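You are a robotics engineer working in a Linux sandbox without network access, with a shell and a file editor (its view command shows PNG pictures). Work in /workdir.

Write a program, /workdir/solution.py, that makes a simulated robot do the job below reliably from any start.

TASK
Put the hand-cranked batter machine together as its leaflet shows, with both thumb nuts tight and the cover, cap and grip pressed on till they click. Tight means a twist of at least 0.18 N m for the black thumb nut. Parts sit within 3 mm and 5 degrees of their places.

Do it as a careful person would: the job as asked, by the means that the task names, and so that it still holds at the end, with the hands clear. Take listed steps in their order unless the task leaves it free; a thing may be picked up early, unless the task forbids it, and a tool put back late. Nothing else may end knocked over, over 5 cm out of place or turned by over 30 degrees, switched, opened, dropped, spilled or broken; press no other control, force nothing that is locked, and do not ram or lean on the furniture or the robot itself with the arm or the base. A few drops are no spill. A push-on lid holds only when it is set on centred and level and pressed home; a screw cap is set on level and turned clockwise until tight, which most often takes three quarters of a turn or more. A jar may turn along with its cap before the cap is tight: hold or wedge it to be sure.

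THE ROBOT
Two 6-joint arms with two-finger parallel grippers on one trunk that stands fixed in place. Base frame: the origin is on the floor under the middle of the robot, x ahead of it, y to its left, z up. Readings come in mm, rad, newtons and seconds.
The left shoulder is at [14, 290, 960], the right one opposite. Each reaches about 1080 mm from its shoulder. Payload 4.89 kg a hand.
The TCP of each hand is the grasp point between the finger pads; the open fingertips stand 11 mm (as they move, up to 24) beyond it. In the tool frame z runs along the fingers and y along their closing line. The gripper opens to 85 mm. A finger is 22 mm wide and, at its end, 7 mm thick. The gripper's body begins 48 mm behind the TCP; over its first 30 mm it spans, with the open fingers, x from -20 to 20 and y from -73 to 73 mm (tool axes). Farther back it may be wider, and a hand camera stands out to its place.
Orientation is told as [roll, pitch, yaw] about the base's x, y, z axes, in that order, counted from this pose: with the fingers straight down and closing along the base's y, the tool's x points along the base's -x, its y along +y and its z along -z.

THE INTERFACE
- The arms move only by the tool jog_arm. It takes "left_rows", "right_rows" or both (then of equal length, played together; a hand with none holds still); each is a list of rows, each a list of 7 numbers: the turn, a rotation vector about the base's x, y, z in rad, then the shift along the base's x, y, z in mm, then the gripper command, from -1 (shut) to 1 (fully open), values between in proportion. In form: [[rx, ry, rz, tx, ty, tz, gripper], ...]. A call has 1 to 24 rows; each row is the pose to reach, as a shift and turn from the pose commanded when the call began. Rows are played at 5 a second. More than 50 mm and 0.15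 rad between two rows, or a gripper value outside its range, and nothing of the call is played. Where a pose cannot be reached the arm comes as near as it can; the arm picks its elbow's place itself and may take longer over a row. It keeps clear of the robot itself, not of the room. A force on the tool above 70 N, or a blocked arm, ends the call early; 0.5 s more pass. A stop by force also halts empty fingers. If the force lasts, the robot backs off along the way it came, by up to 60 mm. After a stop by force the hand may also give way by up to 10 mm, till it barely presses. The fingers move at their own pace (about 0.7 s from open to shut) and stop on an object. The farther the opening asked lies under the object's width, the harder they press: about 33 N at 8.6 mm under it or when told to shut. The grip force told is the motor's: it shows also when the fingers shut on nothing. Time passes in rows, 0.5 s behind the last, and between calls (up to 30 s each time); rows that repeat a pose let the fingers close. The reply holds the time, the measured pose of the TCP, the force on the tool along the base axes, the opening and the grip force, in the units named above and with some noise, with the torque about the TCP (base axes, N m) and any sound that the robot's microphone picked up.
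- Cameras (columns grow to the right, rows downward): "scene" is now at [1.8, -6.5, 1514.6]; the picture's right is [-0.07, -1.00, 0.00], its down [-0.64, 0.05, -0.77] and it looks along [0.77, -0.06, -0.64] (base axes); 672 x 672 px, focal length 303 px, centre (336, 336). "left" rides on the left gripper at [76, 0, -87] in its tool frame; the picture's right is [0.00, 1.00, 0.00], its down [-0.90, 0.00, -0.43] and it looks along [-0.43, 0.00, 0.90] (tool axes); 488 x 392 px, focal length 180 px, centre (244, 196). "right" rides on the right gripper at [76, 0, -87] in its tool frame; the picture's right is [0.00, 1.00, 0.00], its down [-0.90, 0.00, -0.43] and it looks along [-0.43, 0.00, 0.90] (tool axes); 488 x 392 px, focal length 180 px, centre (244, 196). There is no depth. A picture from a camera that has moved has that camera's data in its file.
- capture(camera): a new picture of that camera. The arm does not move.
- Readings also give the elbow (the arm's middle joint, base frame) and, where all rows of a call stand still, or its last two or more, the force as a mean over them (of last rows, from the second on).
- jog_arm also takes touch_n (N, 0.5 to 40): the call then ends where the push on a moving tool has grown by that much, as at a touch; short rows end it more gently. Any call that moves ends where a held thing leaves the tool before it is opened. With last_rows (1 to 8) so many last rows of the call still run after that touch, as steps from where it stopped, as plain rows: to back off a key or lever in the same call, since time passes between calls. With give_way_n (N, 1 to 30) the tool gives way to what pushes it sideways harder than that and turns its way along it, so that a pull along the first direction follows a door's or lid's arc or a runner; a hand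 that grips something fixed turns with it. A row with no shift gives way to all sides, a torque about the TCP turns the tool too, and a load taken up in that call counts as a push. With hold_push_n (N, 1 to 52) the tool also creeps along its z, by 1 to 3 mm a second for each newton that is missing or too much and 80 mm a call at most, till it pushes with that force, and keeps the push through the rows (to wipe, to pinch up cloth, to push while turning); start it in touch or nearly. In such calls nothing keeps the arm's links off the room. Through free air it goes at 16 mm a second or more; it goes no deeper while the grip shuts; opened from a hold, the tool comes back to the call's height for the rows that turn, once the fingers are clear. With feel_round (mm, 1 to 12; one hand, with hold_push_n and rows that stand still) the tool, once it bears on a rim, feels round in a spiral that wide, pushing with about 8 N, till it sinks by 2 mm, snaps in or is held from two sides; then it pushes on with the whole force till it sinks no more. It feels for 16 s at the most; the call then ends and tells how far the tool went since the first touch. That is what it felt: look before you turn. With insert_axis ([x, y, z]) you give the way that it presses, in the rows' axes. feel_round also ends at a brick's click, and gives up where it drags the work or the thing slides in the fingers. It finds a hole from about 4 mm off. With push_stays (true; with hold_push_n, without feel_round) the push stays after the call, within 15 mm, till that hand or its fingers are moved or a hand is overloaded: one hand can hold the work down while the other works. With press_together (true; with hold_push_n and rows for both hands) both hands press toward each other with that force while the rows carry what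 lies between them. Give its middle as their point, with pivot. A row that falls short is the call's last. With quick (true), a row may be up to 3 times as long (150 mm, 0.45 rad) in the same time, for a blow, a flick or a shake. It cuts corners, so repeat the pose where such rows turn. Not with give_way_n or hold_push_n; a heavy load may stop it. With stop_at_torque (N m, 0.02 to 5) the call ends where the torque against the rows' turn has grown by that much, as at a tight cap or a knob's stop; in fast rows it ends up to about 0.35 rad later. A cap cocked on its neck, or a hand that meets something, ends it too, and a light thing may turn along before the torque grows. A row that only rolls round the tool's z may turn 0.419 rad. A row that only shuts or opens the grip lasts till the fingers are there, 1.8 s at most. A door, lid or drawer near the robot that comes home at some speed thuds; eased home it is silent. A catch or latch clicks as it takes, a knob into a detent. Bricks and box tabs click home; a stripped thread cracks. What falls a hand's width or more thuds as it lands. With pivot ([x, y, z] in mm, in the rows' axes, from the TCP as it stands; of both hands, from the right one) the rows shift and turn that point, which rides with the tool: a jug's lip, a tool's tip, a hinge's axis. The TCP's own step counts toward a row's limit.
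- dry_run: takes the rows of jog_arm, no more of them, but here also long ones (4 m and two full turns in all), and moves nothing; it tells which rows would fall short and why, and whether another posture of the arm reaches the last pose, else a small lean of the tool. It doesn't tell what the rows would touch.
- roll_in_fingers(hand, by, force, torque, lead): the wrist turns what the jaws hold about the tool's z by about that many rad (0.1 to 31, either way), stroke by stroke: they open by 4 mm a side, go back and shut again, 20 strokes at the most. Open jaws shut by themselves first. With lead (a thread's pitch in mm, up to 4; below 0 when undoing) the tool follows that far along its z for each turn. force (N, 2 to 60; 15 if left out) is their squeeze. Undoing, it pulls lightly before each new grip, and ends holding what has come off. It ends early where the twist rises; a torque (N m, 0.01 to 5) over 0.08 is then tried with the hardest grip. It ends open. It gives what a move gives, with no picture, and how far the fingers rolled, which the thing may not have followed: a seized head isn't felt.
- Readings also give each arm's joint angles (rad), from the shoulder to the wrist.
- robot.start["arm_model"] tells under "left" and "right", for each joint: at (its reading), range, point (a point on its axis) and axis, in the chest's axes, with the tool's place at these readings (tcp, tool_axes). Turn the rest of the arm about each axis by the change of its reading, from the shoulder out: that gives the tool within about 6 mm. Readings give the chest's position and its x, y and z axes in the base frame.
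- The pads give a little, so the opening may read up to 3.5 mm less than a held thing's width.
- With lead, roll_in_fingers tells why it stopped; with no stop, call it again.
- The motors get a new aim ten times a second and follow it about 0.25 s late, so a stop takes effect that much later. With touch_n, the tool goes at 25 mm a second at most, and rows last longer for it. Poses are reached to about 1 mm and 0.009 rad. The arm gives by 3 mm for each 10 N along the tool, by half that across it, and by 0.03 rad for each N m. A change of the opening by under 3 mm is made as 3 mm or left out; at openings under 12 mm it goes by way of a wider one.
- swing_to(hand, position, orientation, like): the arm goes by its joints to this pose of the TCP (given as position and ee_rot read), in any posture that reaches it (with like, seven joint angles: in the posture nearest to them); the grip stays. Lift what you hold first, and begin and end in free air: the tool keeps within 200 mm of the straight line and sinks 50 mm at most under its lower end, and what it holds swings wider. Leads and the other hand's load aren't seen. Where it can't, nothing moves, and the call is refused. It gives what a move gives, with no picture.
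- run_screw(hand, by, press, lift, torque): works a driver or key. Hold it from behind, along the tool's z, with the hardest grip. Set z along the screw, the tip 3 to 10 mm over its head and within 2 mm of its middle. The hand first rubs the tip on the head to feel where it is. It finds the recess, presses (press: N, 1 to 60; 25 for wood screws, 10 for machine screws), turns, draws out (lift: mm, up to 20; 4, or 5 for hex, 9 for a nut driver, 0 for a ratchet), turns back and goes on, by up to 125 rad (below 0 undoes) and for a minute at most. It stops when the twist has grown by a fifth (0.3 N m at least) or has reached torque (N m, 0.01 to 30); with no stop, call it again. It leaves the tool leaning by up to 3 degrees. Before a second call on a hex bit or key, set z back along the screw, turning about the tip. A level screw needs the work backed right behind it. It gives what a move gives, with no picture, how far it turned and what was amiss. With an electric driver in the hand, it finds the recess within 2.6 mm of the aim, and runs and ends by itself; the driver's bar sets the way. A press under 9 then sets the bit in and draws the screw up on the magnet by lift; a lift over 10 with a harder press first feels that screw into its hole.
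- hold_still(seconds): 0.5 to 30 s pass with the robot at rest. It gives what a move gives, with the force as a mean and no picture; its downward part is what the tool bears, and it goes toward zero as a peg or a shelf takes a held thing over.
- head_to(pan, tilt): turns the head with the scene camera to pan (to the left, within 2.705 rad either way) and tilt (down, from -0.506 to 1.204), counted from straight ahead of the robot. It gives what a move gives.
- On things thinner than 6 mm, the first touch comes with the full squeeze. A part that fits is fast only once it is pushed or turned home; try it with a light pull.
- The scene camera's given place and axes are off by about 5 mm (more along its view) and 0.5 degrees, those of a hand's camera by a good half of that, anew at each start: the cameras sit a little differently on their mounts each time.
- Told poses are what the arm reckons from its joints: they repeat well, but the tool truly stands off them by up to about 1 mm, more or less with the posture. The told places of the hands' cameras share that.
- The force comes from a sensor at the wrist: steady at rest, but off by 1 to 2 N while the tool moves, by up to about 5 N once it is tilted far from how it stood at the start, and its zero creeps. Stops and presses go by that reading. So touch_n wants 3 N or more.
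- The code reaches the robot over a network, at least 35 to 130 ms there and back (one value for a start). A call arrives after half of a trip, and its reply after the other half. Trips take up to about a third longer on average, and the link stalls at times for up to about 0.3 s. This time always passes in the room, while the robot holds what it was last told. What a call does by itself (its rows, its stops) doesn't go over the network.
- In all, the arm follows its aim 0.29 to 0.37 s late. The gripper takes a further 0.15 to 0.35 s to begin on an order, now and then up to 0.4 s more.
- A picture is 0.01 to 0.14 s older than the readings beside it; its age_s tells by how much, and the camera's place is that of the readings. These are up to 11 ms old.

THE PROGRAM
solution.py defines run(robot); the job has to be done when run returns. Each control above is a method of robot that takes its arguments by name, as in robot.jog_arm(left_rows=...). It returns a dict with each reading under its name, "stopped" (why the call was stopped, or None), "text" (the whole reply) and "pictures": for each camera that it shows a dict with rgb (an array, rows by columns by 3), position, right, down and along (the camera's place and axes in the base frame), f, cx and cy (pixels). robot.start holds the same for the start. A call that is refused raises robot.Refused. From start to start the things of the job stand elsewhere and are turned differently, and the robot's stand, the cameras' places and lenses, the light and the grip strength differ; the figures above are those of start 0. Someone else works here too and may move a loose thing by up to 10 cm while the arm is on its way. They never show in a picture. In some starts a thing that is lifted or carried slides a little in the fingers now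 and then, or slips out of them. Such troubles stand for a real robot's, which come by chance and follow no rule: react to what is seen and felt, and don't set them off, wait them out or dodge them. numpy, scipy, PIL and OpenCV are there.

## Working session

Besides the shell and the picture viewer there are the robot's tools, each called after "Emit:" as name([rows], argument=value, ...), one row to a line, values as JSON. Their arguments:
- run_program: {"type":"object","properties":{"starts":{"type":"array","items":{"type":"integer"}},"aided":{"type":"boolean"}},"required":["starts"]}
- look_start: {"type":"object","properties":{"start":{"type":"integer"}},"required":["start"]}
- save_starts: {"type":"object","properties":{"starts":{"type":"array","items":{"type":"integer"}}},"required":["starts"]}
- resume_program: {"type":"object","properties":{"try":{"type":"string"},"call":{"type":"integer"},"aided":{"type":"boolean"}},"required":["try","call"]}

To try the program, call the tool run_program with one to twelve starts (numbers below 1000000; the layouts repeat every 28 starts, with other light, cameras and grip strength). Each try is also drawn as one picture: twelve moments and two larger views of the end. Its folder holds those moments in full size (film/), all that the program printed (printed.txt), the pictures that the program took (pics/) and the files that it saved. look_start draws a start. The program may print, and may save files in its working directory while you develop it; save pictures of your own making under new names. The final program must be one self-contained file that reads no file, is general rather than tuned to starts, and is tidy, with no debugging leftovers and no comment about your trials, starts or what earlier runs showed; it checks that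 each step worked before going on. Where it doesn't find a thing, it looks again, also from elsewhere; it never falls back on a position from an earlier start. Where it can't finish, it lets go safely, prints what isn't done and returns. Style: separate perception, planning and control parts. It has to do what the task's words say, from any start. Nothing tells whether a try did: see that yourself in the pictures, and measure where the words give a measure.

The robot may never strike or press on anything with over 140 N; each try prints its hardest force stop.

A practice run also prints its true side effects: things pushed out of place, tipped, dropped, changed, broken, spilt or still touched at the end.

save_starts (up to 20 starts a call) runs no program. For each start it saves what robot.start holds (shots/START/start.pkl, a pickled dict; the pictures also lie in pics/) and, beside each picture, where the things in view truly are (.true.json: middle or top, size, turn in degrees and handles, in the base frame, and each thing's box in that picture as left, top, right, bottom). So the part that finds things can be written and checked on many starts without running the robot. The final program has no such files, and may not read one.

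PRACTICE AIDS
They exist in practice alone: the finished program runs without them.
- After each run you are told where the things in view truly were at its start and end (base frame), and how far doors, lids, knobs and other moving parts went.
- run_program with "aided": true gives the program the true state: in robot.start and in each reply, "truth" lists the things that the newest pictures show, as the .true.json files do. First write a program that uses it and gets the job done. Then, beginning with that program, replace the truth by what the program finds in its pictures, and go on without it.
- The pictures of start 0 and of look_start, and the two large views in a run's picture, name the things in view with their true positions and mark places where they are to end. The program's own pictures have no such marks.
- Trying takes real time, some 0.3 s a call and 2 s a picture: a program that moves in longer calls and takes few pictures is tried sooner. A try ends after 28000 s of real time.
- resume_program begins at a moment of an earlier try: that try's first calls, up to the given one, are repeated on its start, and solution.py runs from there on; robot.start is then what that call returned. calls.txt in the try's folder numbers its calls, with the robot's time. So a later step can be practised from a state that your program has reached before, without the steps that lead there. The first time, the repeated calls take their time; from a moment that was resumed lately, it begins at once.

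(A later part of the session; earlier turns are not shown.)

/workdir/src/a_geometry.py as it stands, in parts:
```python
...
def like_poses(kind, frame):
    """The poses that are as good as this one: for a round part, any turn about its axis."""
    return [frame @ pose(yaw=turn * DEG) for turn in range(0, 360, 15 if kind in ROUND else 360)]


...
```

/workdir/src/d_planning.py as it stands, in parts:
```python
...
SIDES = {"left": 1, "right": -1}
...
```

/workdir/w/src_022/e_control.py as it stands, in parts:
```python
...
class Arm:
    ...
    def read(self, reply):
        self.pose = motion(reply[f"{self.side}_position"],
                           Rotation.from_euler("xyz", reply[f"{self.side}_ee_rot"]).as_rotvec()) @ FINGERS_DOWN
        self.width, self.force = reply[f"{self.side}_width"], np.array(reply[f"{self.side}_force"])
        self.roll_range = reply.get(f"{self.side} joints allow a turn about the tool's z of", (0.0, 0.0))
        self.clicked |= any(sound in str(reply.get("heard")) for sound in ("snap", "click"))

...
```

```bash
cd /workdir && cat src/d_planning.py
```

```text
# ======================================================================================
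# Planning: the steps, the grasps, and the ways over the things on the table
# ======================================================================================

class Step(NamedTuple):
    """A step of the leaflet: a kind of part goes to an offset from the part of an earlier step."""
    name: str
    kind: str
    base: str
    offset: np.ndarray


STEPS = [
    Step("bowl", "bowl", "stand", pose(z=BASE_TOP)),
    Step("bridge", "bridge", "stand", pose(z=SHOULDER)),
    Step("left thumb nut", "nut", "bridge", pose(-POST_X, 0, PLATE)),
    Step("right thumb nut", "nut", "bridge", pose(POST_X, 0, PLATE)),
    Step("left beater", "beater", "bridge", pose(-SLOT_X, 0, PLATE)),
    Step("right beater", "beater", "bridge", pose(SLOT_X, 0, PLATE)),
    Step("left small gear", "small gear", "left beater", pose(z=COLLAR, yaw=np.pi)),
    Step("right small gear", "small gear", "right beater", pose(z=COLLAR)),
    Step("large gear", "large gear", "bridge", pose(z=PLATE)),
    Step("cover", "cover", "bridge", pose(z=PLATE)),
    Step("crank", "crank", "large gear", pose(z=HUB_TOP)),
    Step("cap", "cap", "large gear", pose(0.3, 0, CAP_FOOT)),
    Step("grip", "grip", "crank", pose(CRANK_LENGTH, 0, CRANK_TOP)),
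]


class Seat(NamedTuple):
    """How a kind of part goes in."""
    entry: float            # the height over its place at which it meets its seat
    rest: float = 0.0       # the height at which it rests until it is screwed or pressed home
    stand_off: float = 0.0  # the share of the camera's way to the seat that the hand goes for a look


SEATS = {"bowl": Seat(8, stand_off=1.0), "bridge": Seat(22, stand_off=0.4), "nut": Seat(12, rest=7.5),
         "beater": Seat(BLADE), "small gear": Seat(20), "large gear": Seat(15, stand_off=0.3),
         "cover": Seat(25, rest=1.3, stand_off=0.6), "crank": Seat(20), "cap": Seat(11, rest=1.5),
         "grip": Seat(21, rest=2.0)}


class Pinch(NamedTuple):
    """A place to take a part by."""
    width: float            # between the fingers
    tips: tuple             # where the fingers end, in the frame of its shape
    yaws: tuple = (0,)      # of the hand on the part, in degrees; each also turned by half a turn
    leans: tuple = (0,)     # in degrees; each either way
    flare: float = 0.0      # of the wall between the fingers, in degrees

    def holds(self):
        """The tool's poses in that frame; leaning fingers take the part nearer to their lower corner."""
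        for yaw, flip, lean in itertools.product(self.yaws, (0, np.pi), np.unique(np.outer(self.leans, (DEG, -DEG)))):
            aside = np.clip(13 * np.sin(lean), -6, 6)
            yield (motion(self.tips + (11 - abs(aside)) * abs(np.sin(lean)) * UP, (self.flare * DEG, 0, 0))
                   @ tool_pose(0, 0, 0, yaw * DEG + flip, lean) @ pose(-aside, 0, -fingertip(self.width)))


# The surest pinch comes first.
PINCHES = {
    "bowl": [Pinch(4, (0, -77, 69), flare=4.5)],
    "bridge": [Pinch(74, (0, 0, -5), leans=(0, 10)), Pinch(74, (0, 0, 1.5))],
    "nut": [Pinch(27.5, (0, 0, 4)), Pinch(27.5, (0, 0, 7.5)), Pinch(27.5, (0, 0, 3), leans=(10, 20))],
    "beater": [Pinch(10, (0, 0, 5.5), (0, 90), (0, 10, 20, 30))],
    "small gear": [Pinch(31, (0, 0, 2), tuple(range(10, 180, 20)), (0, 10, 20))],
    "large gear": [Pinch(10, (0, 0, 30), (0, 90), (0, 10))],
    "cover": [Pinch(68.5, (0, 0, 8), (0, 12, -12), (0, 15)), Pinch(68.5, (0, 0, 14), (0, 24, -24), (0, 15, 25)),
              *(Pinch(42, (x, 0, 10), leans=(0, 15, 25)) for x in (-SLOT_X - 2, SLOT_X + 2))],
    "crank": [Pinch(15, (25, 0, 1.5), leans=(0, 10, 20)), Pinch(24, (0, 0, 1.5), (0, 15, -15), (0, 10, 20)),
              Pinch(8, (CRANK_LENGTH, 0, 11), (0, 30, 60, 90, 120, 150), (0, 15))],
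    "cap": [Pinch(19, (0, 0, 2.5), leans=(0, 10, 20, 28))],
    "grip": [Pinch(25, (0, 0, 14), leans=(0, 15, 25))],
    "fallen beater": [Pinch(10, (81, 0, 2), leans=(0, 24, 33, 47))],
    "fallen grip": [Pinch(25, (6.5, 0, 2), leans=(0, 15, 24, 33, 42))],
    **{f"{way} {kind}": [Pinch(width, (0, 0, 2), leans=(0, 22, 38, 52))]
       for way in ("fallen", "upturned") for kind, width in (("nut", 27.5), ("cap", 19))},
}
QUARTER_TURNED = {"upturned nut": "fallen nut", "fallen nut": "nut", "upturned cap": "fallen cap", "fallen cap": "cap"}
SIDES = {"left": 1, "right": -1}
WIDE_OPEN, LONGEST_STRETCH, WIDEST_ROLL = 85.0, 805.0, 2.9


def rest_pose(side):
    return tool_pose(520, 400 * SIDES[side], 1030)


def survey_poses(round_number):
    """Places from which to look over the table; each round looks from somewhere else."""
    shift, sideways, yaw = [(0, 0, 0), (-70, -60, 0.5), (-20, 70, -0.5)][round_number]
    return [(side, tool_pose(x + shift, y + sideways, 1030, yaw)) for side, x, y in
            (("right", 780, -150), ("right", 880, -350), ("left", 800, 20), ("left", 780, 200))]


class Posture:
    """The arm behind a tool pose: its heading, stretch and last joint's roll, and its wrist's links."""

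    def __init__(self, side, tool):
        shoulder = np.array([60, 420 * SIDES[side], 960])
        wrist = carry(tool, (0, 0, -242))
        x, y, _ = wrist - shoulder
        self.heading = np.arctan2(y, x) + SIDES[side] * np.arcsin(min(1, 134 / np.hypot(x, y)))
        across = pose(yaw=self.heading)[:3, 1]
        link = unit(np.cross(tool[:3, 2], across))
        corner = wrist - 100 * link
        forearm = corner + 134 * SIDES[side] * across
        self.stretch = np.linalg.norm(forearm - shoulder)
        self.roll = abs(np.arctan2(link @ tool[:3, 1], -link @ tool[:3, 0]))
        self.reachable = (300 < self.stretch < LONGEST_STRETCH and self.roll < WIDEST_ROLL
                          and abs(tool[:3, 2] @ across) < 0.8)
        self.links = np.linspace([wrist, corner, forearm], [corner, forearm, 0.7 * forearm + 0.3 * shoulder],
                                 4).reshape(-1, 3)


@functools.lru_cache
def hand_spheres(width):
    """Points on the gripper and its camera, and spheres that fill its body: rows of x, y, z and radius."""
    points = [(x, *point) for half, corners in hand_links(width) for x in (-half, 0, half)
              for point in along_outline(cv2.convexHull(np.float32(corners))[:, 0], 8)]
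    for low, high in (((66, -14, -118), (101, 14, -83)), ((-55, -16, -120), (-32, 16, -82))):
        points += itertools.product(*np.linspace(low, high, 4).T)
    return np.array([(*point, 0) for point in points] + [(0, 0, z, 40) for z in range(-220, -99, 20)])


@functools.lru_cache
def surface(kind):
    points = np.array([(*point, z) for z, _, _, outlines in SHAPES[kind] for point in along_outline(outlines[0], 8)])
    return points[np.unique(points // 8, axis=0, return_index=True)[1]]


class Hand(NamedTuple):
    """A hand as the planner sees it: its opening, and the surface of its load in the tool frame."""
    side: str
    width: float
    load: np.ndarray = np.zeros((0, 3))


class Terrain:
    """The things on the table as solid down to it, with the distance to them from all places above it."""

    CELL, HEIGHT = np.array([4.0, 4.0, 2.0]), 300.0
    ORIGIN = np.r_[WORK_AREA[0], TABLE]

    def __init__(self, parts):
        ground = np.full(((WORK_AREA[1] - WORK_AREA[0] + [120, 0]) / self.CELL[:2]).astype(int), -1, np.float32)
        lines = [(carry(part.pose, np.c_[line, np.full(len(line), z)]) - self.ORIGIN) / self.CELL
                 for part in parts for z, _, _, outlines in SHAPES[part.kind] for line in outlines]
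        for line in sorted(lines, key=lambda line: line[:, 2].max()):
            cv2.fillPoly(ground, [np.round(line[:, 1::-1]).astype(np.int32)], float(line[:, 2].max()) + 0.5)
        free = np.arange(self.HEIGHT / self.CELL[2]) > ground[..., None]
        self.space = ndimage.distance_transform_edt(free, sampling=self.CELL)

    def spheres(self, hand, tool):
        own, links = hand_spheres(round(hand.width)), Posture(hand.side, tool).links
        return (np.r_[carry(tool, np.r_[own[:, :3], hand.load]), links],
                np.r_[own[:, 3], np.zeros(len(hand.load)), np.full(len(links), 55)])

    def gaps(self, points):
        index = np.clip(np.round((points - self.ORIGIN) / self.CELL), 0, np.array(self.space.shape) - 1).astype(int)
        return self.space[tuple(index.T)] + np.maximum(points[:, 2] - TABLE - self.HEIGHT, 0)

    def room(self, hand, tool):
        """The least distance from the hand and its wrist to any thing; only the fingertips may near the table."""
        points, radii = self.spheres(hand, tool)
        margins = np.maximum(0.1 * np.linalg.norm(points - tool[:3, 3], axis=1) - 4, 0.5)
        return float((self.gaps(points) - radii).min()) if np.all(points[:, 2] - radii > TABLE + margins) else 0.0

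    def free_place(self, near):
        """A place well inside the table's edges, with room about it and not far from a pose."""
        places = np.array(list(itertools.product(range(670, 830, 15), range(-380, 290, 15), [TABLE])))
        merits = np.minimum(self.gaps(places), 70) - 0.08 * np.linalg.norm(places - near[:3, 3], axis=1)
        return pose(*places[merits.argmax()])

    def lifted(self, hand, tool, margin=25.0):
        """The pose raised until it has a margin to all things and to the table."""
        points, radii = self.spheres(hand, tool)
        lift = max(0.0, TABLE + margin - points[:, 2].min())
        while (self.gaps(points + lift * UP) - radii).min() < margin:
            lift += 4
        return raised(tool, lift)

    def route(self, hand, start, end):
        """Poses that lead from above the start to above the end, bowed towards the robot if need be; or None."""
        yaws, leans = [], []
        for tool in (start, end):
            heading = Posture(hand.side, tool).heading
            yaws.append(heading + wrap(yaw_of(tool @ FINGERS_DOWN) - heading))
            leans.append(inverse(pose(*tool[:3, 3], yaws[-1])) @ tool)
        for margin, bow in itertools.product((25, 14), (0, 60, 130, 220)):
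            shares = np.linspace(0, 1, 2 + int(max((distance(start, end) + 3 * bow) / 15, np.ptp(yaws) / 0.12)))
            line = [pose(-bow * np.sin(np.pi * share)) @ motion(between(start, end, share)[:3, 3])
                    @ pose(yaw=np.interp(share, (0, 1), yaws)) @ between(*leans, share) for share in shares]
            heights = np.array([self.lifted(hand, tool, margin)[2, 3] for tool in line])
            heights = np.minimum(np.maximum.accumulate(heights), np.maximum.accumulate(heights[::-1])[::-1])
            route = [at_height(tool, height) for tool, height in zip(line, ndimage.maximum_filter1d(heights, 3))]
            if all(Posture(hand.side, tool).reachable for tool in route[1:]):
                return route
        return None


class Grasp(NamedTuple):
    """The hand as it comes down, the part's pose, the tool's pose in the part's frame, and the width there."""
    hand: Hand
    frame: np.ndarray
    hold: np.ndarray
    width: float


def awkwardness(terrain, hand, tool, lift):
    """The cost of a pose from which the hand must be able to look down and to rise; infinite where it can't."""
    lean = tilt_of(tool @ FINGERS_DOWN)
    if lean > 70 * DEG or (tool @ NOMINAL_MOUNT - tool)[2, 3] < 15:
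        return np.inf
    low, high = Posture(hand.side, tool), Posture(hand.side, raised(tool, lift))
    if not (low.reachable and high.reachable) or low.roll > WIDEST_ROLL - 0.1:
        return np.inf
    room = terrain.room(hand, tool)
    if room < 3:
        return np.inf
    return (0.01 * max(0, 25 - room) ** 2 + max(0, 9 - room) + 0.5 * low.roll + max(0, high.stretch - 740) / 25
            + 4 * lean + 10 * max(0, lean - 0.9))


def plan_setting(terrain, hand, kind, hold, goals):
    """The cost and the pose of the goal in which a part is best set down, with room to let go."""
    hand = Hand(hand.side, min(WIDE_OPEN, hand.width + 14))
    if SEATS[kind].rest and not Posture(hand.side, tool_pose(*raised(goals[0], 90)[:3, 3])).reachable:
        return np.inf, goals[0]
    clear = 8 if goals[0][2, 3] < TABLE + BASE_TOP - 1 else 20
    return min(((awkwardness(terrain, hand, raised(goal @ hold, clear), SEATS[kind].entry + 30), goal)
                for goal in goals), key=lambda way: way[0])


def plan_look(terrain, hand, kind, hold, goal):
    """The tool's pose for a look at the seat, past the part in the hand."""
    over = terrain.lifted(hand, goal @ hold)
    for share in np.linspace(SEATS[kind].stand_off, 0, 6):
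        tool = terrain.lifted(hand, pose(*share * (goal - over @ NOMINAL_MOUNT)[:2, 3]) @ over)
        if Posture(hand.side, raised(tool, 20)).stretch < LONGEST_STRETCH - 15:
            return tool
    return over


def plan_grasp(others, tools, part, goals):
    """The best grasp that takes a part to one of the goals, or None; tools tells where each hand is now."""
    terrain, shape = Terrain(others), part.shape()
    surroundings = Terrain([other for other in others if other is not part.base]) if part.base else terrain
    ways = []
    for (rank, pinch), side in itertools.product(enumerate(PINCHES[shape]), tools):
        for hold in inverse(RESTING[shape]) @ list(pinch.holds()):
            setting_cost, goal = plan_setting(terrain, Hand(side, pinch.width), part.kind, hold, goals)
            for frame, slack in itertools.product(like_poses(shape, part.pose), (24, 14)):
                hand, tool = Hand(side, min(WIDE_OPEN, pinch.width + slack)), frame @ hold
                cost = (setting_cost + awkwardness(surroundings, hand, tool, BLADE + 30 if part.base else 60)
                        + distance(tools[side], tool) / 400 + 0.6 * angle_between(tools[side], tool))
                if cost < np.inf:
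                    ways.append((cost + 2 * rank - slack / 10, Grasp(hand, frame, hold, pinch.width), goal))
    for _, grasp, goal in sorted(ways, key=lambda way: way[0])[:40]:
        loaded = Hand(grasp.hand.side, grasp.width, carry(inverse(grasp.hold), surface(part.kind)))
        if terrain.route(loaded, grasp.frame @ grasp.hold, goal @ grasp.hold):
            note("plan", shape, grasp.hand[:2], fmt(grasp.frame @ grasp.hold @ FINGERS_DOWN), "room %.0f cost %.1f set" % (surroundings.room(grasp.hand, grasp.frame @ grasp.hold), _), fmt(goal @ grasp.hold @ FINGERS_DOWN))
            return grasp
    return None


def plan_detour(others, tools, part, goals):
    """The poses on a free place by way of which a part has to go, if it can't go straight to the goals.

    A nut or cap that has landed wrongly gets a quarter turn towards upright, where there is room for that.
    """
    def on_table(shape):
        place = Terrain(others).free_place(part.pose)
        return [place @ pose(yaw=yaw * DEG) @ RESTING[shape] for yaw in range(90, 271, 15)]

    detour = on_table(QUARTER_TURNED[part.shape()]) if part.shape() in QUARTER_TURNED else []
    return detour if plan_grasp(others, tools, part, detour or goals) else on_table(part.shape())
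```

```bash
cd /workdir && cat src/e_control.py
```

```text
# ======================================================================================
# Control: one arm's moves
# ======================================================================================

class Mishap(Exception):
    """Something went wrong that another try may put right."""


class Arm:
    """One arm with its gripper and camera, and the part that it holds."""

    ROWS, TURN_STEP, ROLL_STEP = 24, 0.14, 0.41
    GIVE = np.array([0.15, 0.15, 0.45])     # mm for each newton

    def __init__(self, robot, side):
        self.robot, self.side = robot, side
        self.mounts = []
        self.opening = WIDE_OPEN
        self.part, self.hold = None, None
        self.clicked = False
        self.read(robot.start)
        self.aim, self.readings = self.pose, 1

    def read(self, reply):
        self.pose = motion(reply[f"{self.side}_position"],
                           Rotation.from_euler("xyz", reply[f"{self.side}_ee_rot"]).as_rotvec()) @ FINGERS_DOWN
        self.width, self.force = reply[f"{self.side}_width"], np.array(reply[f"{self.side}_force"])
        self.roll_range = reply.get(f"{self.side} joints allow a turn about the tool's z of", (0.0, 0.0))
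        self.clicked |= any(sound in str(reply.get("heard")) for sound in ("snap", "click"))

    def hand(self, opening=None):
        if self.part:
            return Hand(self.side, self.width, carry(inverse(self.hold), surface(self.part.kind)))
        return Hand(self.side, self.opening if opening is None else opening)

    def play(self, poses, **options):
        """Plays poses as rows; tells whether they all ran.

        Rows count from the commanded pose, which is kept track of as the aim: each reading lies a little
        off it, so it is averaged over them, and taken anew when a call ends elsewhere.
        """
        grip = float(np.clip(2 * self.opening / WIDE_OPEN - 1, -1, 1))
        for first in range(0, len(poses), self.ROWS):
            batch = poses[first:first + self.ROWS]
            rows = [np.r_[turn_between(self.aim, each), (each - self.aim)[:3, 3], grip].tolist() for each in batch]
            if not self.jog(rows, batch[-1], **options):
                return False
        return True

    def jog(self, rows, end, **options):
        reply = self.robot.jog_arm(**{f"{self.side}_rows": rows}, **options)
        self.read(reply)
        elsewhere = reply["stopped"] or "hold_push_n" in options or distance(end, self.pose) > 2.5
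        self.readings = 1 if elsewhere else min(self.readings + 1, 8)
        self.aim = between(end, self.pose, 1 / self.readings)
        if self.part and self.width < self.opening + 1.2:
            self.let_go()
            raise Mishap("it slipped out of the fingers")
        return not reply["stopped"]

    def move(self, *waypoints, step=40.0, settle=1, **options):
        """Goes through the waypoints at an even pace of this step a row."""
        points = [self.aim, *waypoints]
        times = np.cumsum([0] + [max(distance(a, b) / step, angle_between(a, b) / self.TURN_STEP, 1e-6)
                                 for a, b in zip(points, points[1:])])
        stations = np.interp(np.linspace(0, times[-1], int(np.ceil(times[-1])) + 1)[1:-1], times, range(len(points)))
        poses = [between(points[int(station)], points[int(station) + 1], station % 1) for station in stations]
        return self.play(poses + [points[-1]] * (1 + settle), **options)

    def rise(self, height):
        return self.move(raised(self.aim, height), step=15.0)

    def touch(self, end, force=5.0, step=2.0):
        """Goes towards a pose until it touches something; tells whether it did."""
        return not self.move(end, step=step, settle=0, touch_n=force)

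    def open_to(self, opening):
        self.opening = min(opening, WIDE_OPEN)
        self.play([self.aim])

    def grab(self, part, hold, width):
        """Shuts the fingers as far as a firm grip needs; tells whether they hold something of this width."""
        self.open_to(max(0.0, width - 10))
        if abs(self.width - width) < 2.5:
            self.part, self.hold = part, hold
        return self.part is not None

    def let_go(self):
        self.part = None
        self.open_to(self.width + 14)

    def push(self, force, *waypoints, **options):
        """Pushes down with a force, on the spot or through waypoints, and eases off."""
        self.move(self.aim, *waypoints, settle=3, hold_push_n=force, insert_axis=[0, 0, -1], **options)
        if np.linalg.norm(self.force) > 2.5:
            self.aim = motion(-self.GIVE * self.force) @ self.pose
            self.move(self.pose)

    def tug(self):
        """Pulls lightly upwards; tells whether that was resisted."""
        start = self.pose
        return self.touch(raised(start, 6), step=1.5) and distance(start, self.pose) < 2.5

    def draw_up(self, height):
        """Lifts the held part, or lets go of it if it is stuck."""
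        if self.touch(raised(self.aim, height), force=12.0, step=5.0):
            self.let_go()
            self.rise(35)
            raise Mishap("it is stuck")

    def load_pose(self):
        return self.pose @ inverse(self.hold)

    def roll(self, angle, sink=0.0, **options):
        """Rolls the upright hand clockwise, as seen from above, while it sinks."""
        shares = np.linspace(0, 1, int(abs(angle) / self.ROLL_STEP) + 2)[1:]
        rows = [[0.0, 0.0, -angle * share, 0.0, 0.0, -sink * share, 2 * self.opening / WIDE_OPEN - 1]
                for share in shares]
        return self.jog(np.array(rows).tolist(), raised(swung(self.aim, self.aim, -angle), -sink), **options)

    def twist(self, angle, lead, torque):
        """Turns what is between the fingers, stroke by stroke; tells whether the torque was reached."""
        reply = self.robot.roll_in_fingers(hand=self.side, by=angle, lead=lead, torque=torque)
        self.read(reply)
        self.aim, self.readings, self.opening = self.pose, 1, self.width
        return "torque asked for" in str(reply["stopped"])

    def look(self, calibrate=False):
        """A new view; with the fingers wide open it can also show how the camera sits on the hand."""
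        picture = self.robot.capture(camera=self.side)["pictures"][self.side]
        if calibrate:
            self.mounts.append(find_mount(picture))
        return View(picture, max(self.mounts, key=lambda found: found[1])[0], self.width)
```

```bash
cd /workdir && cat src/f_job.py
```

```text
# ======================================================================================
# The job
# ======================================================================================

ATTEMPTS = 6
HOVER = 45.0
PITCH, FIRST_TURN, FREE_RUN, TIGHT = 1.25, 1.1, 34.0, 0.3
PRESSED = {"cover": 36.0, "cap": 0.0, "grip": 0.0}      # with the fingers this far apart


class Assembly:
    """Takes the leaflet's steps in turn, and checks each one."""

    def __init__(self, robot):
        self.arms = {side: Arm(robot, side) for side in SIDES}
        self.bench = Bench()
        self.done = {"stand": self.bench.machine[0]}
        self.unsure = False

    def travel(self, arm, end, opening=None):
        """Goes over the things to a pose, with the other arm out of the way."""
        for other in self.arms.values():
            if other is not arm:
                self.park(other)
        self.cross(arm, end, opening)

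    def park(self, arm):
        if distance(arm.aim, rest_pose(arm.side)) > 10:
            self.cross(arm, rest_pose(arm.side))

    def cross(self, arm, end, opening=None):
        route = Terrain(self.bench.others(arm.part)).route(arm.hand(opening), arm.aim, end)
        if route is None:
            raise Mishap("there is no way there")
        if opening not in (None, arm.opening):
            arm.move(route[0], settle=0)
            arm.open_to(opening)
        if not arm.move(*route, end, step=30.0 if arm.part else 40.0) or distance(arm.pose, end) > 10:
            raise Mishap("the hand didn't get there")

    def survey(self, needed):
        """Looks over the table, from other places too, until the needed parts are found; gives those that aren't."""
        for round_number in range(3):
            views = []
            for side, tool in survey_poses(round_number):
                self.travel(self.arms[side], tool, WIDE_OPEN)
                views.append(self.arms[side].look(calibrate=True))
            needed = [part for part in self.bench.survey(views) if part in needed]
            if not needed:
                break
        return needed

    def goal(self, step):
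        return self.done[step.base].pose @ step.offset

    def goals(self, step):
        return like_poses(step.kind, self.goal(step))

    def plan(self, planner, part, goals):
        return planner(self.bench.others(part), {side: arm.aim for side, arm in self.arms.items()}, part, goals)

    def hover_over(self, part, goals):
        """Brings a hand over the part until a close look bears the grasp out; gives the arm and the grasp."""
        for _ in range(4):
            grasp = self.plan(plan_grasp, part, goals)
            if grasp is None:
                raise Mishap("no hand can get at it")
            arm, part.pose, tool = self.arms[grasp.hand.side], grasp.frame, grasp.frame @ grasp.hold
            self.travel(arm, raised(tool, HOVER), grasp.hand.width)
            view = arm.look()
            if part.base and not self.bench.sight(view, part.base):
                raise Mishap(f"the {part.base.kind} isn't where it was")
            if not self.bench.sight(view, part, 20.0 if part.shape() in FALLEN_FACES else 8.0, trial_turns(part.shape())):
                raise Mishap("it isn't where it was")
            if part.shape() in ("nut", "cap") and shows_bore(view, part):
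                part.pose, self.unsure = part.pose @ RESTING[f"upturned {part.kind}"], False
                raise Mishap("it stands on its head")
            if part.kind in GEAR_DISCS:
                part.pose = align_square(view, part)
            if distance(tool, part.pose @ grasp.hold) < 3.5 and angle_between(tool, part.pose @ grasp.hold) < 0.1:
                break
        return arm, grasp

    def take(self, part, goals):
        """Picks the part up; gives the arm that holds it."""
        arm, grasp = self.hover_over(part, goals)
        tool, part.handled = part.pose @ grasp.hold, True
        arm.move(raised(tool, HOVER - 10), settle=0)
        if arm.touch(tool, force=8.0, step=5.0) and distance(arm.pose, tool) > 2:
            arm.rise(HOVER)
            raise Mishap("the fingers met something on their way down")
        if not arm.grab(part, grasp.hold, grasp.width):
            arm.open_to(grasp.hand.width)
            arm.rise(HOVER)
            raise Mishap("the fingers didn't close on it as they should")
        view = arm.look()
        expected = part.at(at_height(view.tool @ inverse(grasp.hold), part.pose[2, 3]))
        arm.hold = inverse(locate_gripped(view, expected, self.bench.others(part))) @ view.tool
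        arm.draw_up(BLADE + 15 if part.shape() == "beater" else 15)
        return arm

    def setting(self, arm, goals):
        """The goal in which the held part is to end."""
        terrain = Terrain(self.bench.others(arm.part))
        cost, frame = plan_setting(terrain, arm.hand(), arm.part.kind, arm.hold, goals)
        if cost == np.inf:
            raise Mishap("the hand can't set it in as it is held")
        return frame

    def look_past_load(self, arm):
        """A view with the held part masked, after noting how that sits in the fingers now."""
        view = arm.look()
        held = arm.part.at(view.tool @ inverse(arm.hold))
        held.pose = locate_carried(view, held, self.bench.others(arm.part), arm.width)
        arm.hold = inverse(held.pose) @ view.tool
        view.mask_part(held)
        return view

    def line_up(self, arm, step):
        """Looks at the held part and its seat together, and brings it over the seat; gives its goal."""
        base = self.done[step.base]
        goal = self.setting(arm, self.goals(step))
        turn = inverse(self.goal(step)) @ goal
        self.travel(arm, plan_look(Terrain(self.bench.others(arm.part)), arm.hand(), step.kind, arm.hold, goal))
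        view = self.look_past_load(arm)
        if not self.bench.sight(view, self.bench.landmark()):
            raise Mishap("the machine isn't where it was")
        if base.kind == "beater":
            self.bench.sight(view, base, reach=3.0)
        if base.kind == "crank":
            self.bench.sight_crank(view, base)
        goal = self.goal(step) @ turn
        note("goal", fmt(goal), "tool", fmt(goal @ arm.hold @ FINGERS_DOWN))
        above = raised(goal, SEATS[step.kind].entry + 15) @ arm.hold
        arm.move(at_height(above, max(arm.aim[2, 3], above[2, 3])), step=20.0, settle=0)
        arm.move(above, step=20.0)
        return goal

    def lower(self, arm, resting):
        """Lowers the held part, feeling for its seat if it doesn't go in at once; tells whether it is in."""
        def gap():
            note("gap", (arm.load_pose() - resting)[:3, 3].round(1))
            return (arm.load_pose() - resting)[2, 3]

        arm.touch(raised(resting, -4.5) @ arm.hold)
        if 0.6 < gap() < 2.5:
            arm.push(7.0)
        if gap() > 1.8:
            arm.push(8.0, feel_round=4.0)
        if not SEATS[arm.part.kind].rest:
            self.look_past_load(arm)
        return -3.5 < gap() < 2.5

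    def set_in(self, arm, step):
        """Brings the held part into its seat; gives the pose in which it is to end."""
        for _ in range(3):
            goal = self.line_up(arm, step)
            above = arm.aim
            if self.lower(arm, raised(goal, SEATS[step.kind].rest)) and (step.kind != "nut" or self.start_thread(arm)):
                return goal
            arm.draw_up(above[2, 3] - arm.pose[2, 3])
        raise Mishap("it doesn't go in")

    def start_thread(self, arm):
        """Turns the held nut under a light push; tells whether its thread has taken."""
        turn = [swung(arm.aim, arm.load_pose(), -angle) for angle in np.linspace(0, FIRST_TURN, 10)]
        arm.push(5.0, *itertools.takewhile(lambda tool: Posture(arm.side, tool).reachable, turn))
        return arm.tug()

    def screw_down(self, arm):
        """Runs the held nut down its stud in long strokes and tightens it."""
        x, y, z = arm.load_pose()[:3, 3]
        turned_by, width = FIRST_TURN, arm.width
        arm.let_go()
        start = tool_pose(x, y, z + 3 + fingertip(width), yaw_of(arm.aim @ FINGERS_DOWN))
        arm.move(start)
        running = True
        while running and turned_by < FREE_RUN - 0.5:
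            arm.roll(min(arm.roll_range) + 0.15)
            arm.open_to(width - 4.5)
            if abs(arm.width - width) > 2.5:
                arm.open_to(width + 14)
                raise Mishap("it has left its stud")
            angle = min(max(arm.roll_range) - 0.15, FREE_RUN - turned_by)
            running = arm.roll(angle, PITCH * angle / (2 * np.pi), stop_at_torque=0.1)
            turned_by += angle
            arm.open_to(width + 12)
        if not any(arm.twist(25.0, PITCH, TIGHT) for _ in range(2)):
            raise Mishap("it doesn't get tight")
        note("run down", round(distance(start, arm.pose), 1))
        if distance(start, arm.pose) < SEATS["nut"].rest - 3:
            arm.twist(-31.0, PITCH, 2 * TIGHT)
            arm.open_to(width + 14)
            raise Mishap("it binds before it is down")

    def press_home(self, arm, part):
        """Presses on the part with the fingertips, harder and harder, until it clicks."""
        opening = PRESSED[part.kind]
        x, y, z = carry(part.pose, (0, 0, CORNERS[part.kind][:, 2].max()))
        tool = tool_pose(x, y, z + fingertip(opening), yaw_of(arm.aim @ FINGERS_DOWN))
        arm.move(at_height(tool, max(arm.aim[2, 3], tool[2, 3] + 10)))
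        arm.open_to(opening)
        arm.move(raised(tool, 10), step=15.0)
        arm.touch(raised(tool, -3), force=4.0)
        note("press from", round((arm.pose - tool)[2, 3], 1))
        for force in (15, 25, 35, 45, 52):
            if not arm.clicked:
                arm.push(force)
        arm.rise(30)
        arm.open_to(opening + 50)
        if not arm.clicked:
            raise Mishap("it doesn't click")

    def lead_crank(self, arm):
        """Leads the crank by the held grip to where the leaflet shows it."""
        bridge = self.done["bridge"].pose
        x, y, _ = (inverse(bridge) @ arm.load_pose())[:3, 3]
        arm.move(*(swung(arm.aim, bridge, -angle) for angle in np.linspace(0, np.arctan2(y, x), 5)), step=3.0)

    def check_seated(self, arm, part):
        """The pose in which a look finds the part that was set in."""
        frame, quality = locate(arm.look(), part, self.bench.machine, reach=3.0)
        note("seated", part.kind, fmt(frame), "q %.2f off %.1f %.1f" % (quality, distance(frame, part.pose), angle_between(frame, part.pose) / DEG))
        if quality < FOUND:
            raise Mishap("it isn't in its place")
        return frame

    def make_ready(self, step, part):
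        """Sets a part down anew for as long as it can't go straight to its seat."""
        for _ in range(4):
            detour = self.plan(plan_detour, part, self.goals(step))
            if not detour:
                return
            arm = self.take(part, detour)
            part.pose, part.base = self.setting(arm, detour), None
            self.set_down(arm)
        raise Mishap("no hand can bring it to its seat")

    def put_on(self, step, part):
        self.unsure = True
        self.make_ready(step, part)
        arm = self.take(part, self.goals(step))
        arm.clicked = False
        goal = self.set_in(arm, step)
        if step.kind == "grip":
            self.lead_crank(arm)
        part.pose, part.base, self.unsure = pose(*(arm.load_pose() - goal)[:2, 3]) @ goal, None, False
        if step.kind == "nut":
            self.screw_down(arm)
        else:
            arm.let_go()
        arm.rise(35)
        if step.kind in PRESSED and not arm.clicked:
            self.press_home(arm, part)
        part.pose = goal @ pose(yaw=yaw_of(inverse(goal) @ self.check_seated(arm, part)))
        part.base = self.done[step.base]
        self.bench.machine.append(part)
        self.done[step.name] = part

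    def set_down(self, arm):
        """Sets the held part down in the pose that is noted for it, feeling for its slot if it has one."""
        tool = arm.part.pose @ arm.hold
        self.travel(arm, raised(tool, SEATS[arm.part.kind].entry + 10))
        arm.touch(raised(tool, -5), step=3.0)
        if arm.part.base and distance(arm.pose, tool) > 5:
            arm.push(8.0, feel_round=4.0)
        arm.let_go()
        arm.rise(HOVER)

    def free_hands(self):
        for arm in self.arms.values():
            if arm.part:
                self.set_down(arm)

    def do(self, step):
        """Takes a step, starting it afresh after a mishap; a part that is not on the table is sought at its seat."""
        part = min(self.bench.loose(step.kind), key=lambda part: distance(part.pose, self.goal(step)))
        for _ in range(ATTEMPTS):
            note("step", step.kind, step.name, self)
            try:
                self.free_hands()
                if self.unsure and part in self.survey([self.bench.landmark(), part]):
                    part.pose, part.base = raised(self.goal(step), SEATS[step.kind].rest), None
                return self.put_on(step, part)
            except Mishap as mishap:
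                print(f"{step.name}: {mishap}")
        raise Mishap(f"the {step.name} failed {ATTEMPTS} times")

    def build(self):
        missing = self.survey(list(self.bench.parts))
        if missing:
            raise Mishap("nowhere to be seen: " + ", ".join(part.kind for part in missing))
        for step in STEPS:
            self.do(step)

    def withdraw(self):
        self.free_hands()
        for arm in self.arms.values():
            self.park(arm)


def run(robot):
    assembly = Assembly(robot)
    for stage in (assembly.build, assembly.withdraw):
        try:
            stage()
        except (Mishap, robot.Refused) as reason:
            print(f"Stopped: {reason}")
    left = [step.name for step in STEPS if step.name not in assembly.done]
    print("Not done: " + ", ".join(left) if left else "The batter machine is together.")
```

```bash
cd /workdir && cat w/t11.py && echo ------- && cat w/x_drop.py && echo ------- && cat w/x_unsure.py && echo ------ && cat w/build.py && echo ----- && cat w/logwrap.py && cat w/dev.py && cat w/st.sh
```

```text
exec(open('w/dev.py').read())
if not os.path.exists('w/layouts.pkl'):
    LY={}
    note=lambda *a:0
    for k in range(28):
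        th=[]
        for s in (k,k+28): th+=sum((json.load(open(f))['things'] for f in glob.glob(f'shots/{s}/pics/*.true.json')),[])
        for n,V,P,t in surveys(f'runs/01[34]_start{k}'): th+=t
        st=pickle.load(open(f'shots/{k}/start.pkl','rb'));L=find_leaflet([View(st['pictures']['scene'])])
        LY[k]=(th,L);print(k,L is not None and fmt(L))
    pickle.dump(LY,open('w/layouts.pkl','wb'))
LY=pickle.load(open('w/layouts.pkl','rb'));N=[]
def note(*a):N.append(a)
for k in map(int,sys.argv[1:]):
    th,L=LY[k];P=true_parts(th)+[Part('leaflet',L if L is not None and 940<L[0,3] else pose(970,0,740,-np.pi/2))]
    bs=[p for p in P if p.kind=='beater']
    if not any(p.kind=='holder' for p in P) and len(bs)==2:P.append(Part('holder',at_height(between(bs[0].pose,bs[1].pose,.5),740)))
    for b in bs:b.base=([p for p in P if p.kind=='holder']+[None])[0]
    done={'stand':[p for p in P if p.kind=='stand'][0]};out=[];t=time.time()
    for st in STEPS:
        c=[p for p in P if p.kind==st.kind and p not in done.values()];goal=done[st.base].pose@st.offset
        if not c: done[st.name]=Part(st.kind,goal);P.append(done[st.name]);out.append('?');continue
        p=min(c,key=lambda p:distance(p.pose,goal));O=[q for q in P if q is not p]
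        g=plan_grasp(O,{s:rest_pose(s) for s in SIDES},p,goal)
        if g is None: out.append('NONE '+st.name)
        else:
            cost=float(N[-1][-1].split()[3])
            out.append(g.hand.side[0] if cost<6 else '\n   '+' '.join(map(str,N[-1][1:])))
        p.pose=goal;done[st.name]=p
    print(k,'%.0fs'%(time.time()-t),*out,flush=True)
-------

def _drop_build(self):
    rng=np.random.default_rng(int(abs(self.arms['left'].robot.start['pictures']['scene']['position'][0])*1000))
    self.survey(list(self.bench.parts))
    for step in STEPS[:2]: self.do(step)
    used=[]
    for step in STEPS[2:]:
        goal=self.goal(step);self.done[step.name]=Part(step.kind,goal)
        part=min([p for p in self.bench.loose(step.kind) if p not in used],key=lambda p:distance(p.pose,goal))
        if step.kind=='beater': used.append(part)
        note("step", step.kind, step.name, _View(self))
        try:
            arm=self.take(part,goal)
            T=Terrain(self.bench.others(part))
            route=T.route(arm.hand(),arm.aim,plan_look(T,arm.hand(),step.kind,arm.hold,self.setting(arm,step)))
            rows=[];play=arm.play;arm.play=lambda poses,**o:rows.extend(poses);arm.move(*route,step=30.0);arm.play=play
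            k=int(rng.integers(0,2 if step.kind=='beater' else 5));rows=rows[:k+3];arm.part=None
            g=[2*w/85-1 for w in (arm.opening,arm.width+3)];arm.opening=arm.width+3
            arm.jog([np.r_[turn_between(arm.aim,p),(p-arm.aim)[:3,3],g[i>=k]].tolist() for i,p in enumerate(rows)],rows[-1])
            note('dropped',step.name)
        except Mishap as m: note('skip',m)
        self.survey([])
class _View:
    def __init__(s,A): s.bench,s.arms,s.done=A.bench,A.arms,{k:p for k,p in A.done.items() if p in A.bench.parts}
Assembly.build=_drop_build
-------

_r0=_restore
def _restore(A,S):
    _r0(A,S);A.unsure=True
------
"""build.py dev [extra.py] | final | resume RUN STEPNAME [extra.py]"""
import sys,glob,re,pickle,base64
src=''.join(open(f).read() for f in sorted(glob.glob('/workdir/src/[a-f]*.py')))
mode=sys.argv[1];extra=''.join(open(f).read() for f in sys.argv[2:] if f.endswith('.py'))
if mode=='final': src=''.join(l for l in src.splitlines(True) if not l.lstrip().startswith('note('))
else:
    src+=open('/workdir/w/logwrap.py').read()
    if mode=='resume':
        d=sorted(glob.glob(f'/workdir/runs/{sys.argv[2]}*'))[0];log,fits=pickle.load(open(d+'/log.pkl','rb'))
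        key,S=[f for f in fits if isinstance(f[0],tuple) and f[0][1]==sys.argv[3]][0]
        n=max(int(l[1:].split()[0]) for l in open(d+'/calls_log.txt') if l[0]=='#' and 'capture' not in l and int(l[1:].split()[0])<=key[2])
        src+='_BASE=%d\n_RESUME=%r\n'%(n,base64.b64encode(pickle.dumps(S)));print('resume',d[9:],'call',n)
    src+=extra
open('/workdir/solution.py','w').write(src);compile(src,'s','exec')
-----

# ---- development wrapper
import pickle as _pk, builtins as _b, traceback as _tb, time as _time, base64 as _b64
_NAMES={'stand':'machine stand','bowl':'batter bowl','bridge':'gear bridge','beater':'paddle beater','small gear':'small gear','large gear':'large gear','crank':'crank arm','nut':'black thumb nut','cover':'gear cover','cap':'hub cap','grip':'crank grip'}
def _l(v): return ','.join('%g'%round(x,3) for x in v)
class _Log:
    def __init__(s, robot):
        s._r = robot; s.start = robot.start; s.Refused = robot.Refused; s.log = [('start', {}, robot.start)]; s.last = robot.start; s.kind='stand'
        s.f = open('calls_log.txt', 'w')
    def __getattr__(s, name):
        def call(**kw):
            try: r = getattr(s._r, name)(**kw)
            except s.Refused as e:
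                print('REFUSED', name, e); raise
            s.log.append((name, kw, r)); n=len(s.log)-1+_BASE
            if 'left_position' in r:
                s.last = r
                h = kw.get('hand') or ('left' if 'left_rows' in kw else 'right')
                rows = kw.get(h + '_rows', [[0] * 7])
                ex = {k[:40]: (('touch' if 'changed by as much' in v else v[:130]) if isinstance(v, str) else v) for k, v in r.items() if v and not k.startswith(('stopped in', 'left_', 'right_', 'left joints', 'right joints', 'chest', 'head', 'text', 'truth', 'time_s', 'pictures'))}
                line = '#%d %.0fs %s n%d %s p %s r %s F %s T %s w%.1f %s' % (n, r['time_s'], h[0], len(rows), ' '.join('%s=%s'%(k[:6],v) for k, v in kw.items() if not k.endswith('t_rows') and k != 'hand'), _l(r[h + '_position']), _l(r[h + '_ee_rot']), _l(r[h + '_force']), _l(r[h + '_wrist_torque']), r[h + '_width'], ex or '')
            else:
                line = '#%d %s' % (n, name) + ''.join(' | TRUE %s z%g yaw %g tilt %g'%(_l(t['centre'][:2]),t['foot_top_z'][0],t['yaw'],t['tilt']) for t in r.get('truth',[]) if _NAMES[s.kind] in t['name'])
                if _A: _FITS.append((len(s.log)-1,_state(_A)))
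            s.f.write(line + '\n'); s.f.flush()
            return r
        return call
_run = run
_L = _A = None
_FITS = []
_BASE = 0
_RESUME = None
def _state(A):
    P=A.bench.parts;ix=lambda p:None if p is None else P.index(p)
    return dict(parts=[(p.kind,p.pose,ix(p.base)) for p in P],handled=[p.handled for p in P],machine=[ix(p) for p in A.bench.machine],done={k:ix(p) for k,p in A.done.items()},arms={s:dict(mounts=list(a.mounts),opening=a.opening,hold=a.hold,part=ix(a.part),width=a.width) for s,a in A.arms.items()})
def _restore(A,S):
    P=[Part(k,T) for k,T,b in S['parts']]
    for p,(k,T,b) in zip(P,S['parts']): p.base=None if b is None else P[b]
    for p,h in zip(P,S.get('handled',[])): p.handled=h
    A.bench.parts=P;A.bench.leaflet=P[0];A.bench.machine=[P[i] for i in S['machine']];A.done={k:P[i] for k,i in S['done'].items()};A.unsure=False
    for s,a in A.arms.items(): a.mounts=S['arms'][s]['mounts'];a.opening=S['arms'][s]['opening']
def print(*a):
    _b.print(*a)
    if _L: _L.f.write('>> ' + ' '.join(map(str, a)) + '\n')
def note(*a):
    global _A
    if a[0]=='step':
        _L.kind=a[1];_A=a[3];a=('==== STEP',a[2]);_FITS.append((('step',a[1],len(_L.log)-1+_BASE),_state(_A)))
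    line='   ' + ' '.join(map(str, a)) + '\n'
    if line!=_L.__dict__.get('line'): _L.f.write(line)
    _L.line=line
def fmt(T): return '%.1f %.1f %.1f yaw %.1f tilt %.1f' % (*T[:3, 3], yaw_of(T) / DEG, tilt_of(T) / DEG)
def _resumed(self):
    _restore(self,_pk.loads(_b64.b64decode(_RESUME)))
    for step in STEPS:
        if step.name not in self.done: self.do(step)
def run(robot):
    global _L
    _L = _Log(robot); t = _time.time()
    if _RESUME: Assembly.build=_resumed
    try: _run(_L)
    except Exception: note(_tb.format_exc()); print('CRASH', _tb.format_exc().splitlines()[-1])
    finally:
        import resource; note('real time %.0f cpu %.0f rss %d' % (_time.time() - t, _time.process_time(), resource.getrusage(0).ru_maxrss//1024))
        for n, k, r in _L.log:
            for p in r.get('pictures', {}).values(): p['rgb'] = cv2.imencode('.png', np.asarray(p['rgb']))[1]
        _pk.dump((_L.log, _FITS), open('log.pkl', 'wb')); _L.f.close()
import sys,glob,pickle,time,json,os
sys.path.insert(0,'/workdir/w')
from PIL import Image,ImageDraw
from vt import ld,tile
note=print
for _f in sorted(glob.glob('/workdir/src/[a-e]*.py')): exec(compile(open(_f).read(),_f,'exec'))
np.set_printoptions(precision=2,suppress=True,linewidth=170)
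def overlay(view,part,others=(),size=480,label='',pad=8):
    e=Edges(view,part,others,most=3000);px=e.pixels(part.pose)
    if not len(px): px=np.array([[0,0],[487,391]])
    c=(px.min(0)+px.max(0))/2;h=(px.max(0)-px.min(0)).max()/2+pad;s=size/2/h
    M=np.array([[s,0,size/2-c[0]*s],[0,s,size/2-c[1]*s]])
    im=Image.fromarray(cv2.warpAffine((np.clip(view.rgb*.65,0,1)**.8*255).astype('u1'),M,(size,size),flags=cv2.INTER_CUBIC));d=ImageDraw.Draw(im)
    for p,k in zip(px,e.contrast.any(1)):
        x,y=M@[*p,1];d.point((round(x),round(y)),fill=(0,255,255) if k else (255,0,255))
    d.text((2,2),label,fill=(255,255,0));return im
def fmt(T): return '%.2f %.2f %.2f yaw %.2f tilt %.2f'%(*T[:3,3],yaw_of(T)/DEG,tilt_of(T)/DEG)
def load(run):
    log,fits=pickle.load(open(sorted(glob.glob(f'/workdir/runs/{run}*'))[0]+'/log.pkl','rb'))
    for n,k,r in log:
        for p in r.get('pictures',{}).values(): p['rgb']=cv2.imdecode(p['rgb'],1)
    return log,fits
def shots(log):
    out=[];last=None
    for i,(n,k,r) in enumerate(log):
        if 'left_position' in r:last=r
        if n=='capture': c=k['camera'];out.append(dict(i=i,side=c,pic=r['pictures'][c],width=last.get(c+'_width'),truth=r.get('truth'),last=last))
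    return out
KINDS={'batter machine stand':'stand','enamel batter bowl':'bowl','gear bridge':'bridge','paddle beater':'beater','small gear':'small gear','large gear':'large gear','crank arm':'crank','black thumb nut':'nut','gear cover':'cover','red hub cap':'cap','wooden crank grip':'grip','beater holder':'holder'}
def true_parts(things):
    out=[]
    for t in things:
        k=KINDS.get(t['name'])
        if not k:continue
        T=pose(*t['centre'][:2],t['foot_top_z'][0]+(92 if k=='beater' else 0),t['yaw']*DEG)@pose(-25.5 if k=='crank' else 0)
        if not any(p.kind==k and distance(p.pose,T)<3 for p in out):out.append(Part(k,T))
    return out
def surveys(pat='runs/01[34]_*'):
    for d in sorted(glob.glob(pat)):
        S=shots(load(d[5:])[0]);things=sum((s['truth'] for s in S),[])
        M={s['side']:find_mount(s['pic'])[0] for s in S[:2]}
        yield d[9:],[View(s['pic'],M[s['side']],85) for s in S],true_parts(things),things
def moment(run,n,_c={}):
    """view, parts, arm state at capture n"""
    if run not in _c:_c[run]=load(run)
    log,fits=_c[run];S=dict(f for f in fits if not isinstance(f[0],tuple))[n];name,kw,r=log[n];side=kw['camera'];a=S['arms'][side]
    v=View(r['pictures'][side],max(a['mounts'],key=lambda m:m[1])[0],a['width'])
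    return v,[Part(k,T) for k,T,b in S['parts']],a
#!/bin/bash
# st.sh run "step name" [occurrence] [cols]
awk -v s="==== STEP $2" -v k=${3:-1} '/==== STEP/{on=0} index($0,s){n++; if(n==k)on=1} on' /workdir/runs/$1/calls_log.txt | grep -v "^   found\|^     or " | sed -E "s/ tilt 0(\.0)?( |$)/ /g; s/capture \| //; s/stopped in row [0-9]+ \((left|right) hand\): //; s/'stopped': //; s/ insert=\[0, 0, -1\]//; s/ T [-0-9.]+,[-0-9.]+,/ Tz/; s/ r (-?0(\.00[0-9])?,){2}/ r /; s/ [0-9]+s ([lr]) n/ \1/; s/  +/ /g" | cut -c1-${4:-150}
```

```bash
cd /workdir && python - <<'E'
s=open('w/t11.py').read()
s=s.replace("for s in SIDES},p,goal)","for s in SIDES},p,like_poses(st.kind,goal))").replace("cost=float(N[-1][-1].split()[3])","cost=float(N[-1][-2].split()[3])")
open('w/t11.py','w').write(s)
E
python w/build.py dev && (timeout 550 python w/t11.py $(seq 0 13) > w/o1.txt 2>&1 & timeout 550 python w/t11.py $(seq 14 27) > w/o2.txt 2>&1; wait); cat w/o1.txt w/o2.txt | cut -c1-170
```

```text
0 9s l l l r r r r r r r r 
   cap ('right', 33) 904.48 -100.10 769.24 yaw 103.00 tilt 10.00 room 12 cost 7.5 set 788.02 -28.07 943.74 yaw 21.00 tilt 10.00 r
1 9s l l l r r r r r r r r r r
2 10s l l 
   nut ('left', 51.5) 671.75 -70.55 769.98 yaw -6.00 tilt 20.00 room 24 cost 6.4 set 786.73 65.35 903.98 yaw -10.00 tilt 20.00 r r r r r r r r r r
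3 9s l l 
   nut ('left', 51.5) 651.14 19.91 769.24 yaw -26.00 tilt 10.00 room 10 cost 7.0 set 754.00 79.54 903.24 yaw -15.00 tilt 10.00 r r r r r r r r r r
4 9s l l 
   nut ('left', 51.5) 649.02 -5.40 769.24 yaw -17.00 tilt 10.00 room 12 cost 6.4 set 746.63 71.94 903.24 yaw -17.00 tilt 10.00 r r r r r r r r r r
5 9s l l r r r r r r r r r r r
6 9s l l 
   nut ('left', 51.5) 651.99 -0.53 769.24 yaw -13.00 tilt 10.00 room 8 cost 8.4 set 761.00 102.54 903.24 yaw -15.00 tilt 10.00 
   nut ('right', 51.5) 651.04 -56.67 769.24 yaw 19.00 tilt 10.00 room 12 cost 6.2 set 761.00 -106.54 903.24 yaw 15.00 tilt 10.00 r r 
   small gear ('right', 55) 789.15 -167.57 768.70 yaw 121.00 tilt 20.00 room 14 cost 7.9 set 760.92 42.11 905.70 yaw -60.00 tilt 20.00 r r r r r r
7 8s l l l r r r r r r r 
   crank ('right', 32) 695.21 -4.10 778.37 yaw -5.00 tilt 15.00 room 16 cost 6.3 set 800.80 -105.85 941.67 yaw -2.00 tilt 15.00 r r
8 9s l l 
   nut ('left', 51.5) 670.23 -5.06 769.24 yaw 31.00 tilt 10.00 room 16 cost 6.1 set 821.02 67.78 903.24 yaw -10.00 tilt 10.00 r r r r r r r r r r
9 10s l l l 
   nut ('right', 51.5) 658.62 -66.54 769.24 yaw 48.00 tilt 10.00 room 15 cost 6.1 set 805.38 -136.56 903.24 yaw 24.00 tilt 10.00 r r r r r r r r r
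10 9s l l 
   nut ('left', 51.5) 697.96 -32.64 769.24 yaw -10.00 tilt 10.00 room 12 cost 6.5 set 830.12 79.31 903.24 yaw -20.00 tilt 10.00 r r r 
   small gear ('left', 45) 703.89 -102.01 767.95 yaw -93.00 tilt 10.00 room 8 cost 10.0 set 826.35 17.35 904.95 yaw 95.00 tilt 10.00 r r r r r r
11 10s l l 
   nut ('left', 51.5) 650.23 -7.94 769.24 yaw -31.00 tilt 10.00 room 11 cost 6.8 set 778.18 82.48 903.24 yaw -14.00 tilt 10.00 r r r 
   small gear ('right', 45) 742.00 -185.00 766.41 yaw 106.00 tilt 0.00 room 13 cost 6.2 set 781.29 18.49 903.41 yaw -79.00 tilt 0.00 r r r r r r
12 9s l l 
   nut ('left', 41.5) 649.96 24.36 769.24 yaw -10.00 tilt 10.00 room 8 cost 9.5 set 754.36 116.40 903.24 yaw -13.00 tilt 10.00 r r r r r r r l r r
13 10s l l l r r r 
   small gear ('right', 55) 772.36 -167.94 768.70 yaw 109.00 tilt 20.00 room 16 cost 7.2 set 755.69 42.14 905.70 yaw -61.00 tilt 20.00 r r r r r r
14 10s l l l r r r r r r r r r r
15 9s l l 
   nut ('left', 51.5) 693.87 -19.89 769.98 yaw -15.00 tilt 20.00 room 18 cost 6.7 set 807.38 56.18 903.98 yaw -18.00 tilt 20.00 r r r r r r r r r r
16 9s l l 
   nut ('right', 51.5) 644.76 -8.48 769.98 yaw -7.00 tilt 20.00 room 14 cost 7.3 set 745.44 92.15 903.98 yaw 35.00 tilt 20.00 r r r r r r 
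   cover ('right', 82.5) 777.50 -342.88 773.54 yaw -66.00 tilt 15.00 room 12 cost 7.6 set 757.41 -7.93 907.54 yaw -61.00 tilt 15.00 r r r
17 9s l l 
   nut ('left', 51.5) 633.14 -1.82 769.98 yaw -48.00 tilt 20.00 room 8 cost 10.4 set 736.21 58.90 903.98 yaw -13.00 tilt 20.00 
   nut ('right', 51.5) 628.97 -55.39 769.24 yaw 11.00 tilt 10.00 room 9 cost 7.1 set 745.56 -150.01 903.24 yaw 2.00 tilt 10.00 r r r r r r r r r
18 9s l l 
   nut ('left', 51.5) 637.08 3.77 769.24 yaw -22.00 tilt 10.00 room 13 cost 6.2 set 763.48 73.50 903.24 yaw -18.00 tilt 10.00 r r r r r r r r r r
19 9s l l l r r r r r r r r r r
20 9s l l l r r r r r r r r 
   cap ('right', 43) 918.89 -86.54 769.93 yaw 89.00 tilt 28.00 room 18 cost 6.9 set 765.76 -41.42 944.43 yaw 19.00 tilt 28.00 r
21 9s l l 
   nut ('right', 51.5) 623.27 -9.13 769.24 yaw 33.00 tilt 10.00 room 12 cost 6.5 set 749.03 76.59 903.24 yaw 34.00 tilt 10.00 r r r r r r r r r r
22 9s l l 
   nut ('left', 51.5) 651.64 -1.44 769.24 yaw -49.00 tilt 10.00 room 14 cost 6.4 set 810.60 68.01 903.24 yaw -1.00 tilt 10.00 r r r r r r r r r r
23 9s l l l r r r 
   small gear ('right', 55) 761.00 -214.00 766.41 yaw 104.00 tilt 0.00 room 13 cost 6.0 set 822.94 -11.80 903.41 yaw -87.00 tilt 0.00 r r r r r r
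24 9s l l l r r r r r r r r r r
25 9s l l 
   nut ('left', 51.5) 624.96 -2.64 769.24 yaw -10.00 tilt 10.00 room 13 cost 6.3 set 755.30 89.42 903.24 yaw -19.00 tilt 10.00 
   nut ('right', 51.5) 645.00 -83.00 772.21 yaw 17.00 tilt 0.00 room 6 cost 8.0 set 742.75 -118.75 906.21 yaw 11.00 tilt 0.00 r r r r r r r r r
26 10s l l 
   nut ('right', 51.5) 676.78 -47.67 769.98 yaw 9.00 tilt 20.00 room 8 cost 9.9 set 775.49 62.54 903.98 yaw 18.00 tilt 20.00 r r r r r r r r r r
27 10s l l l r r r r r r r r r r
```

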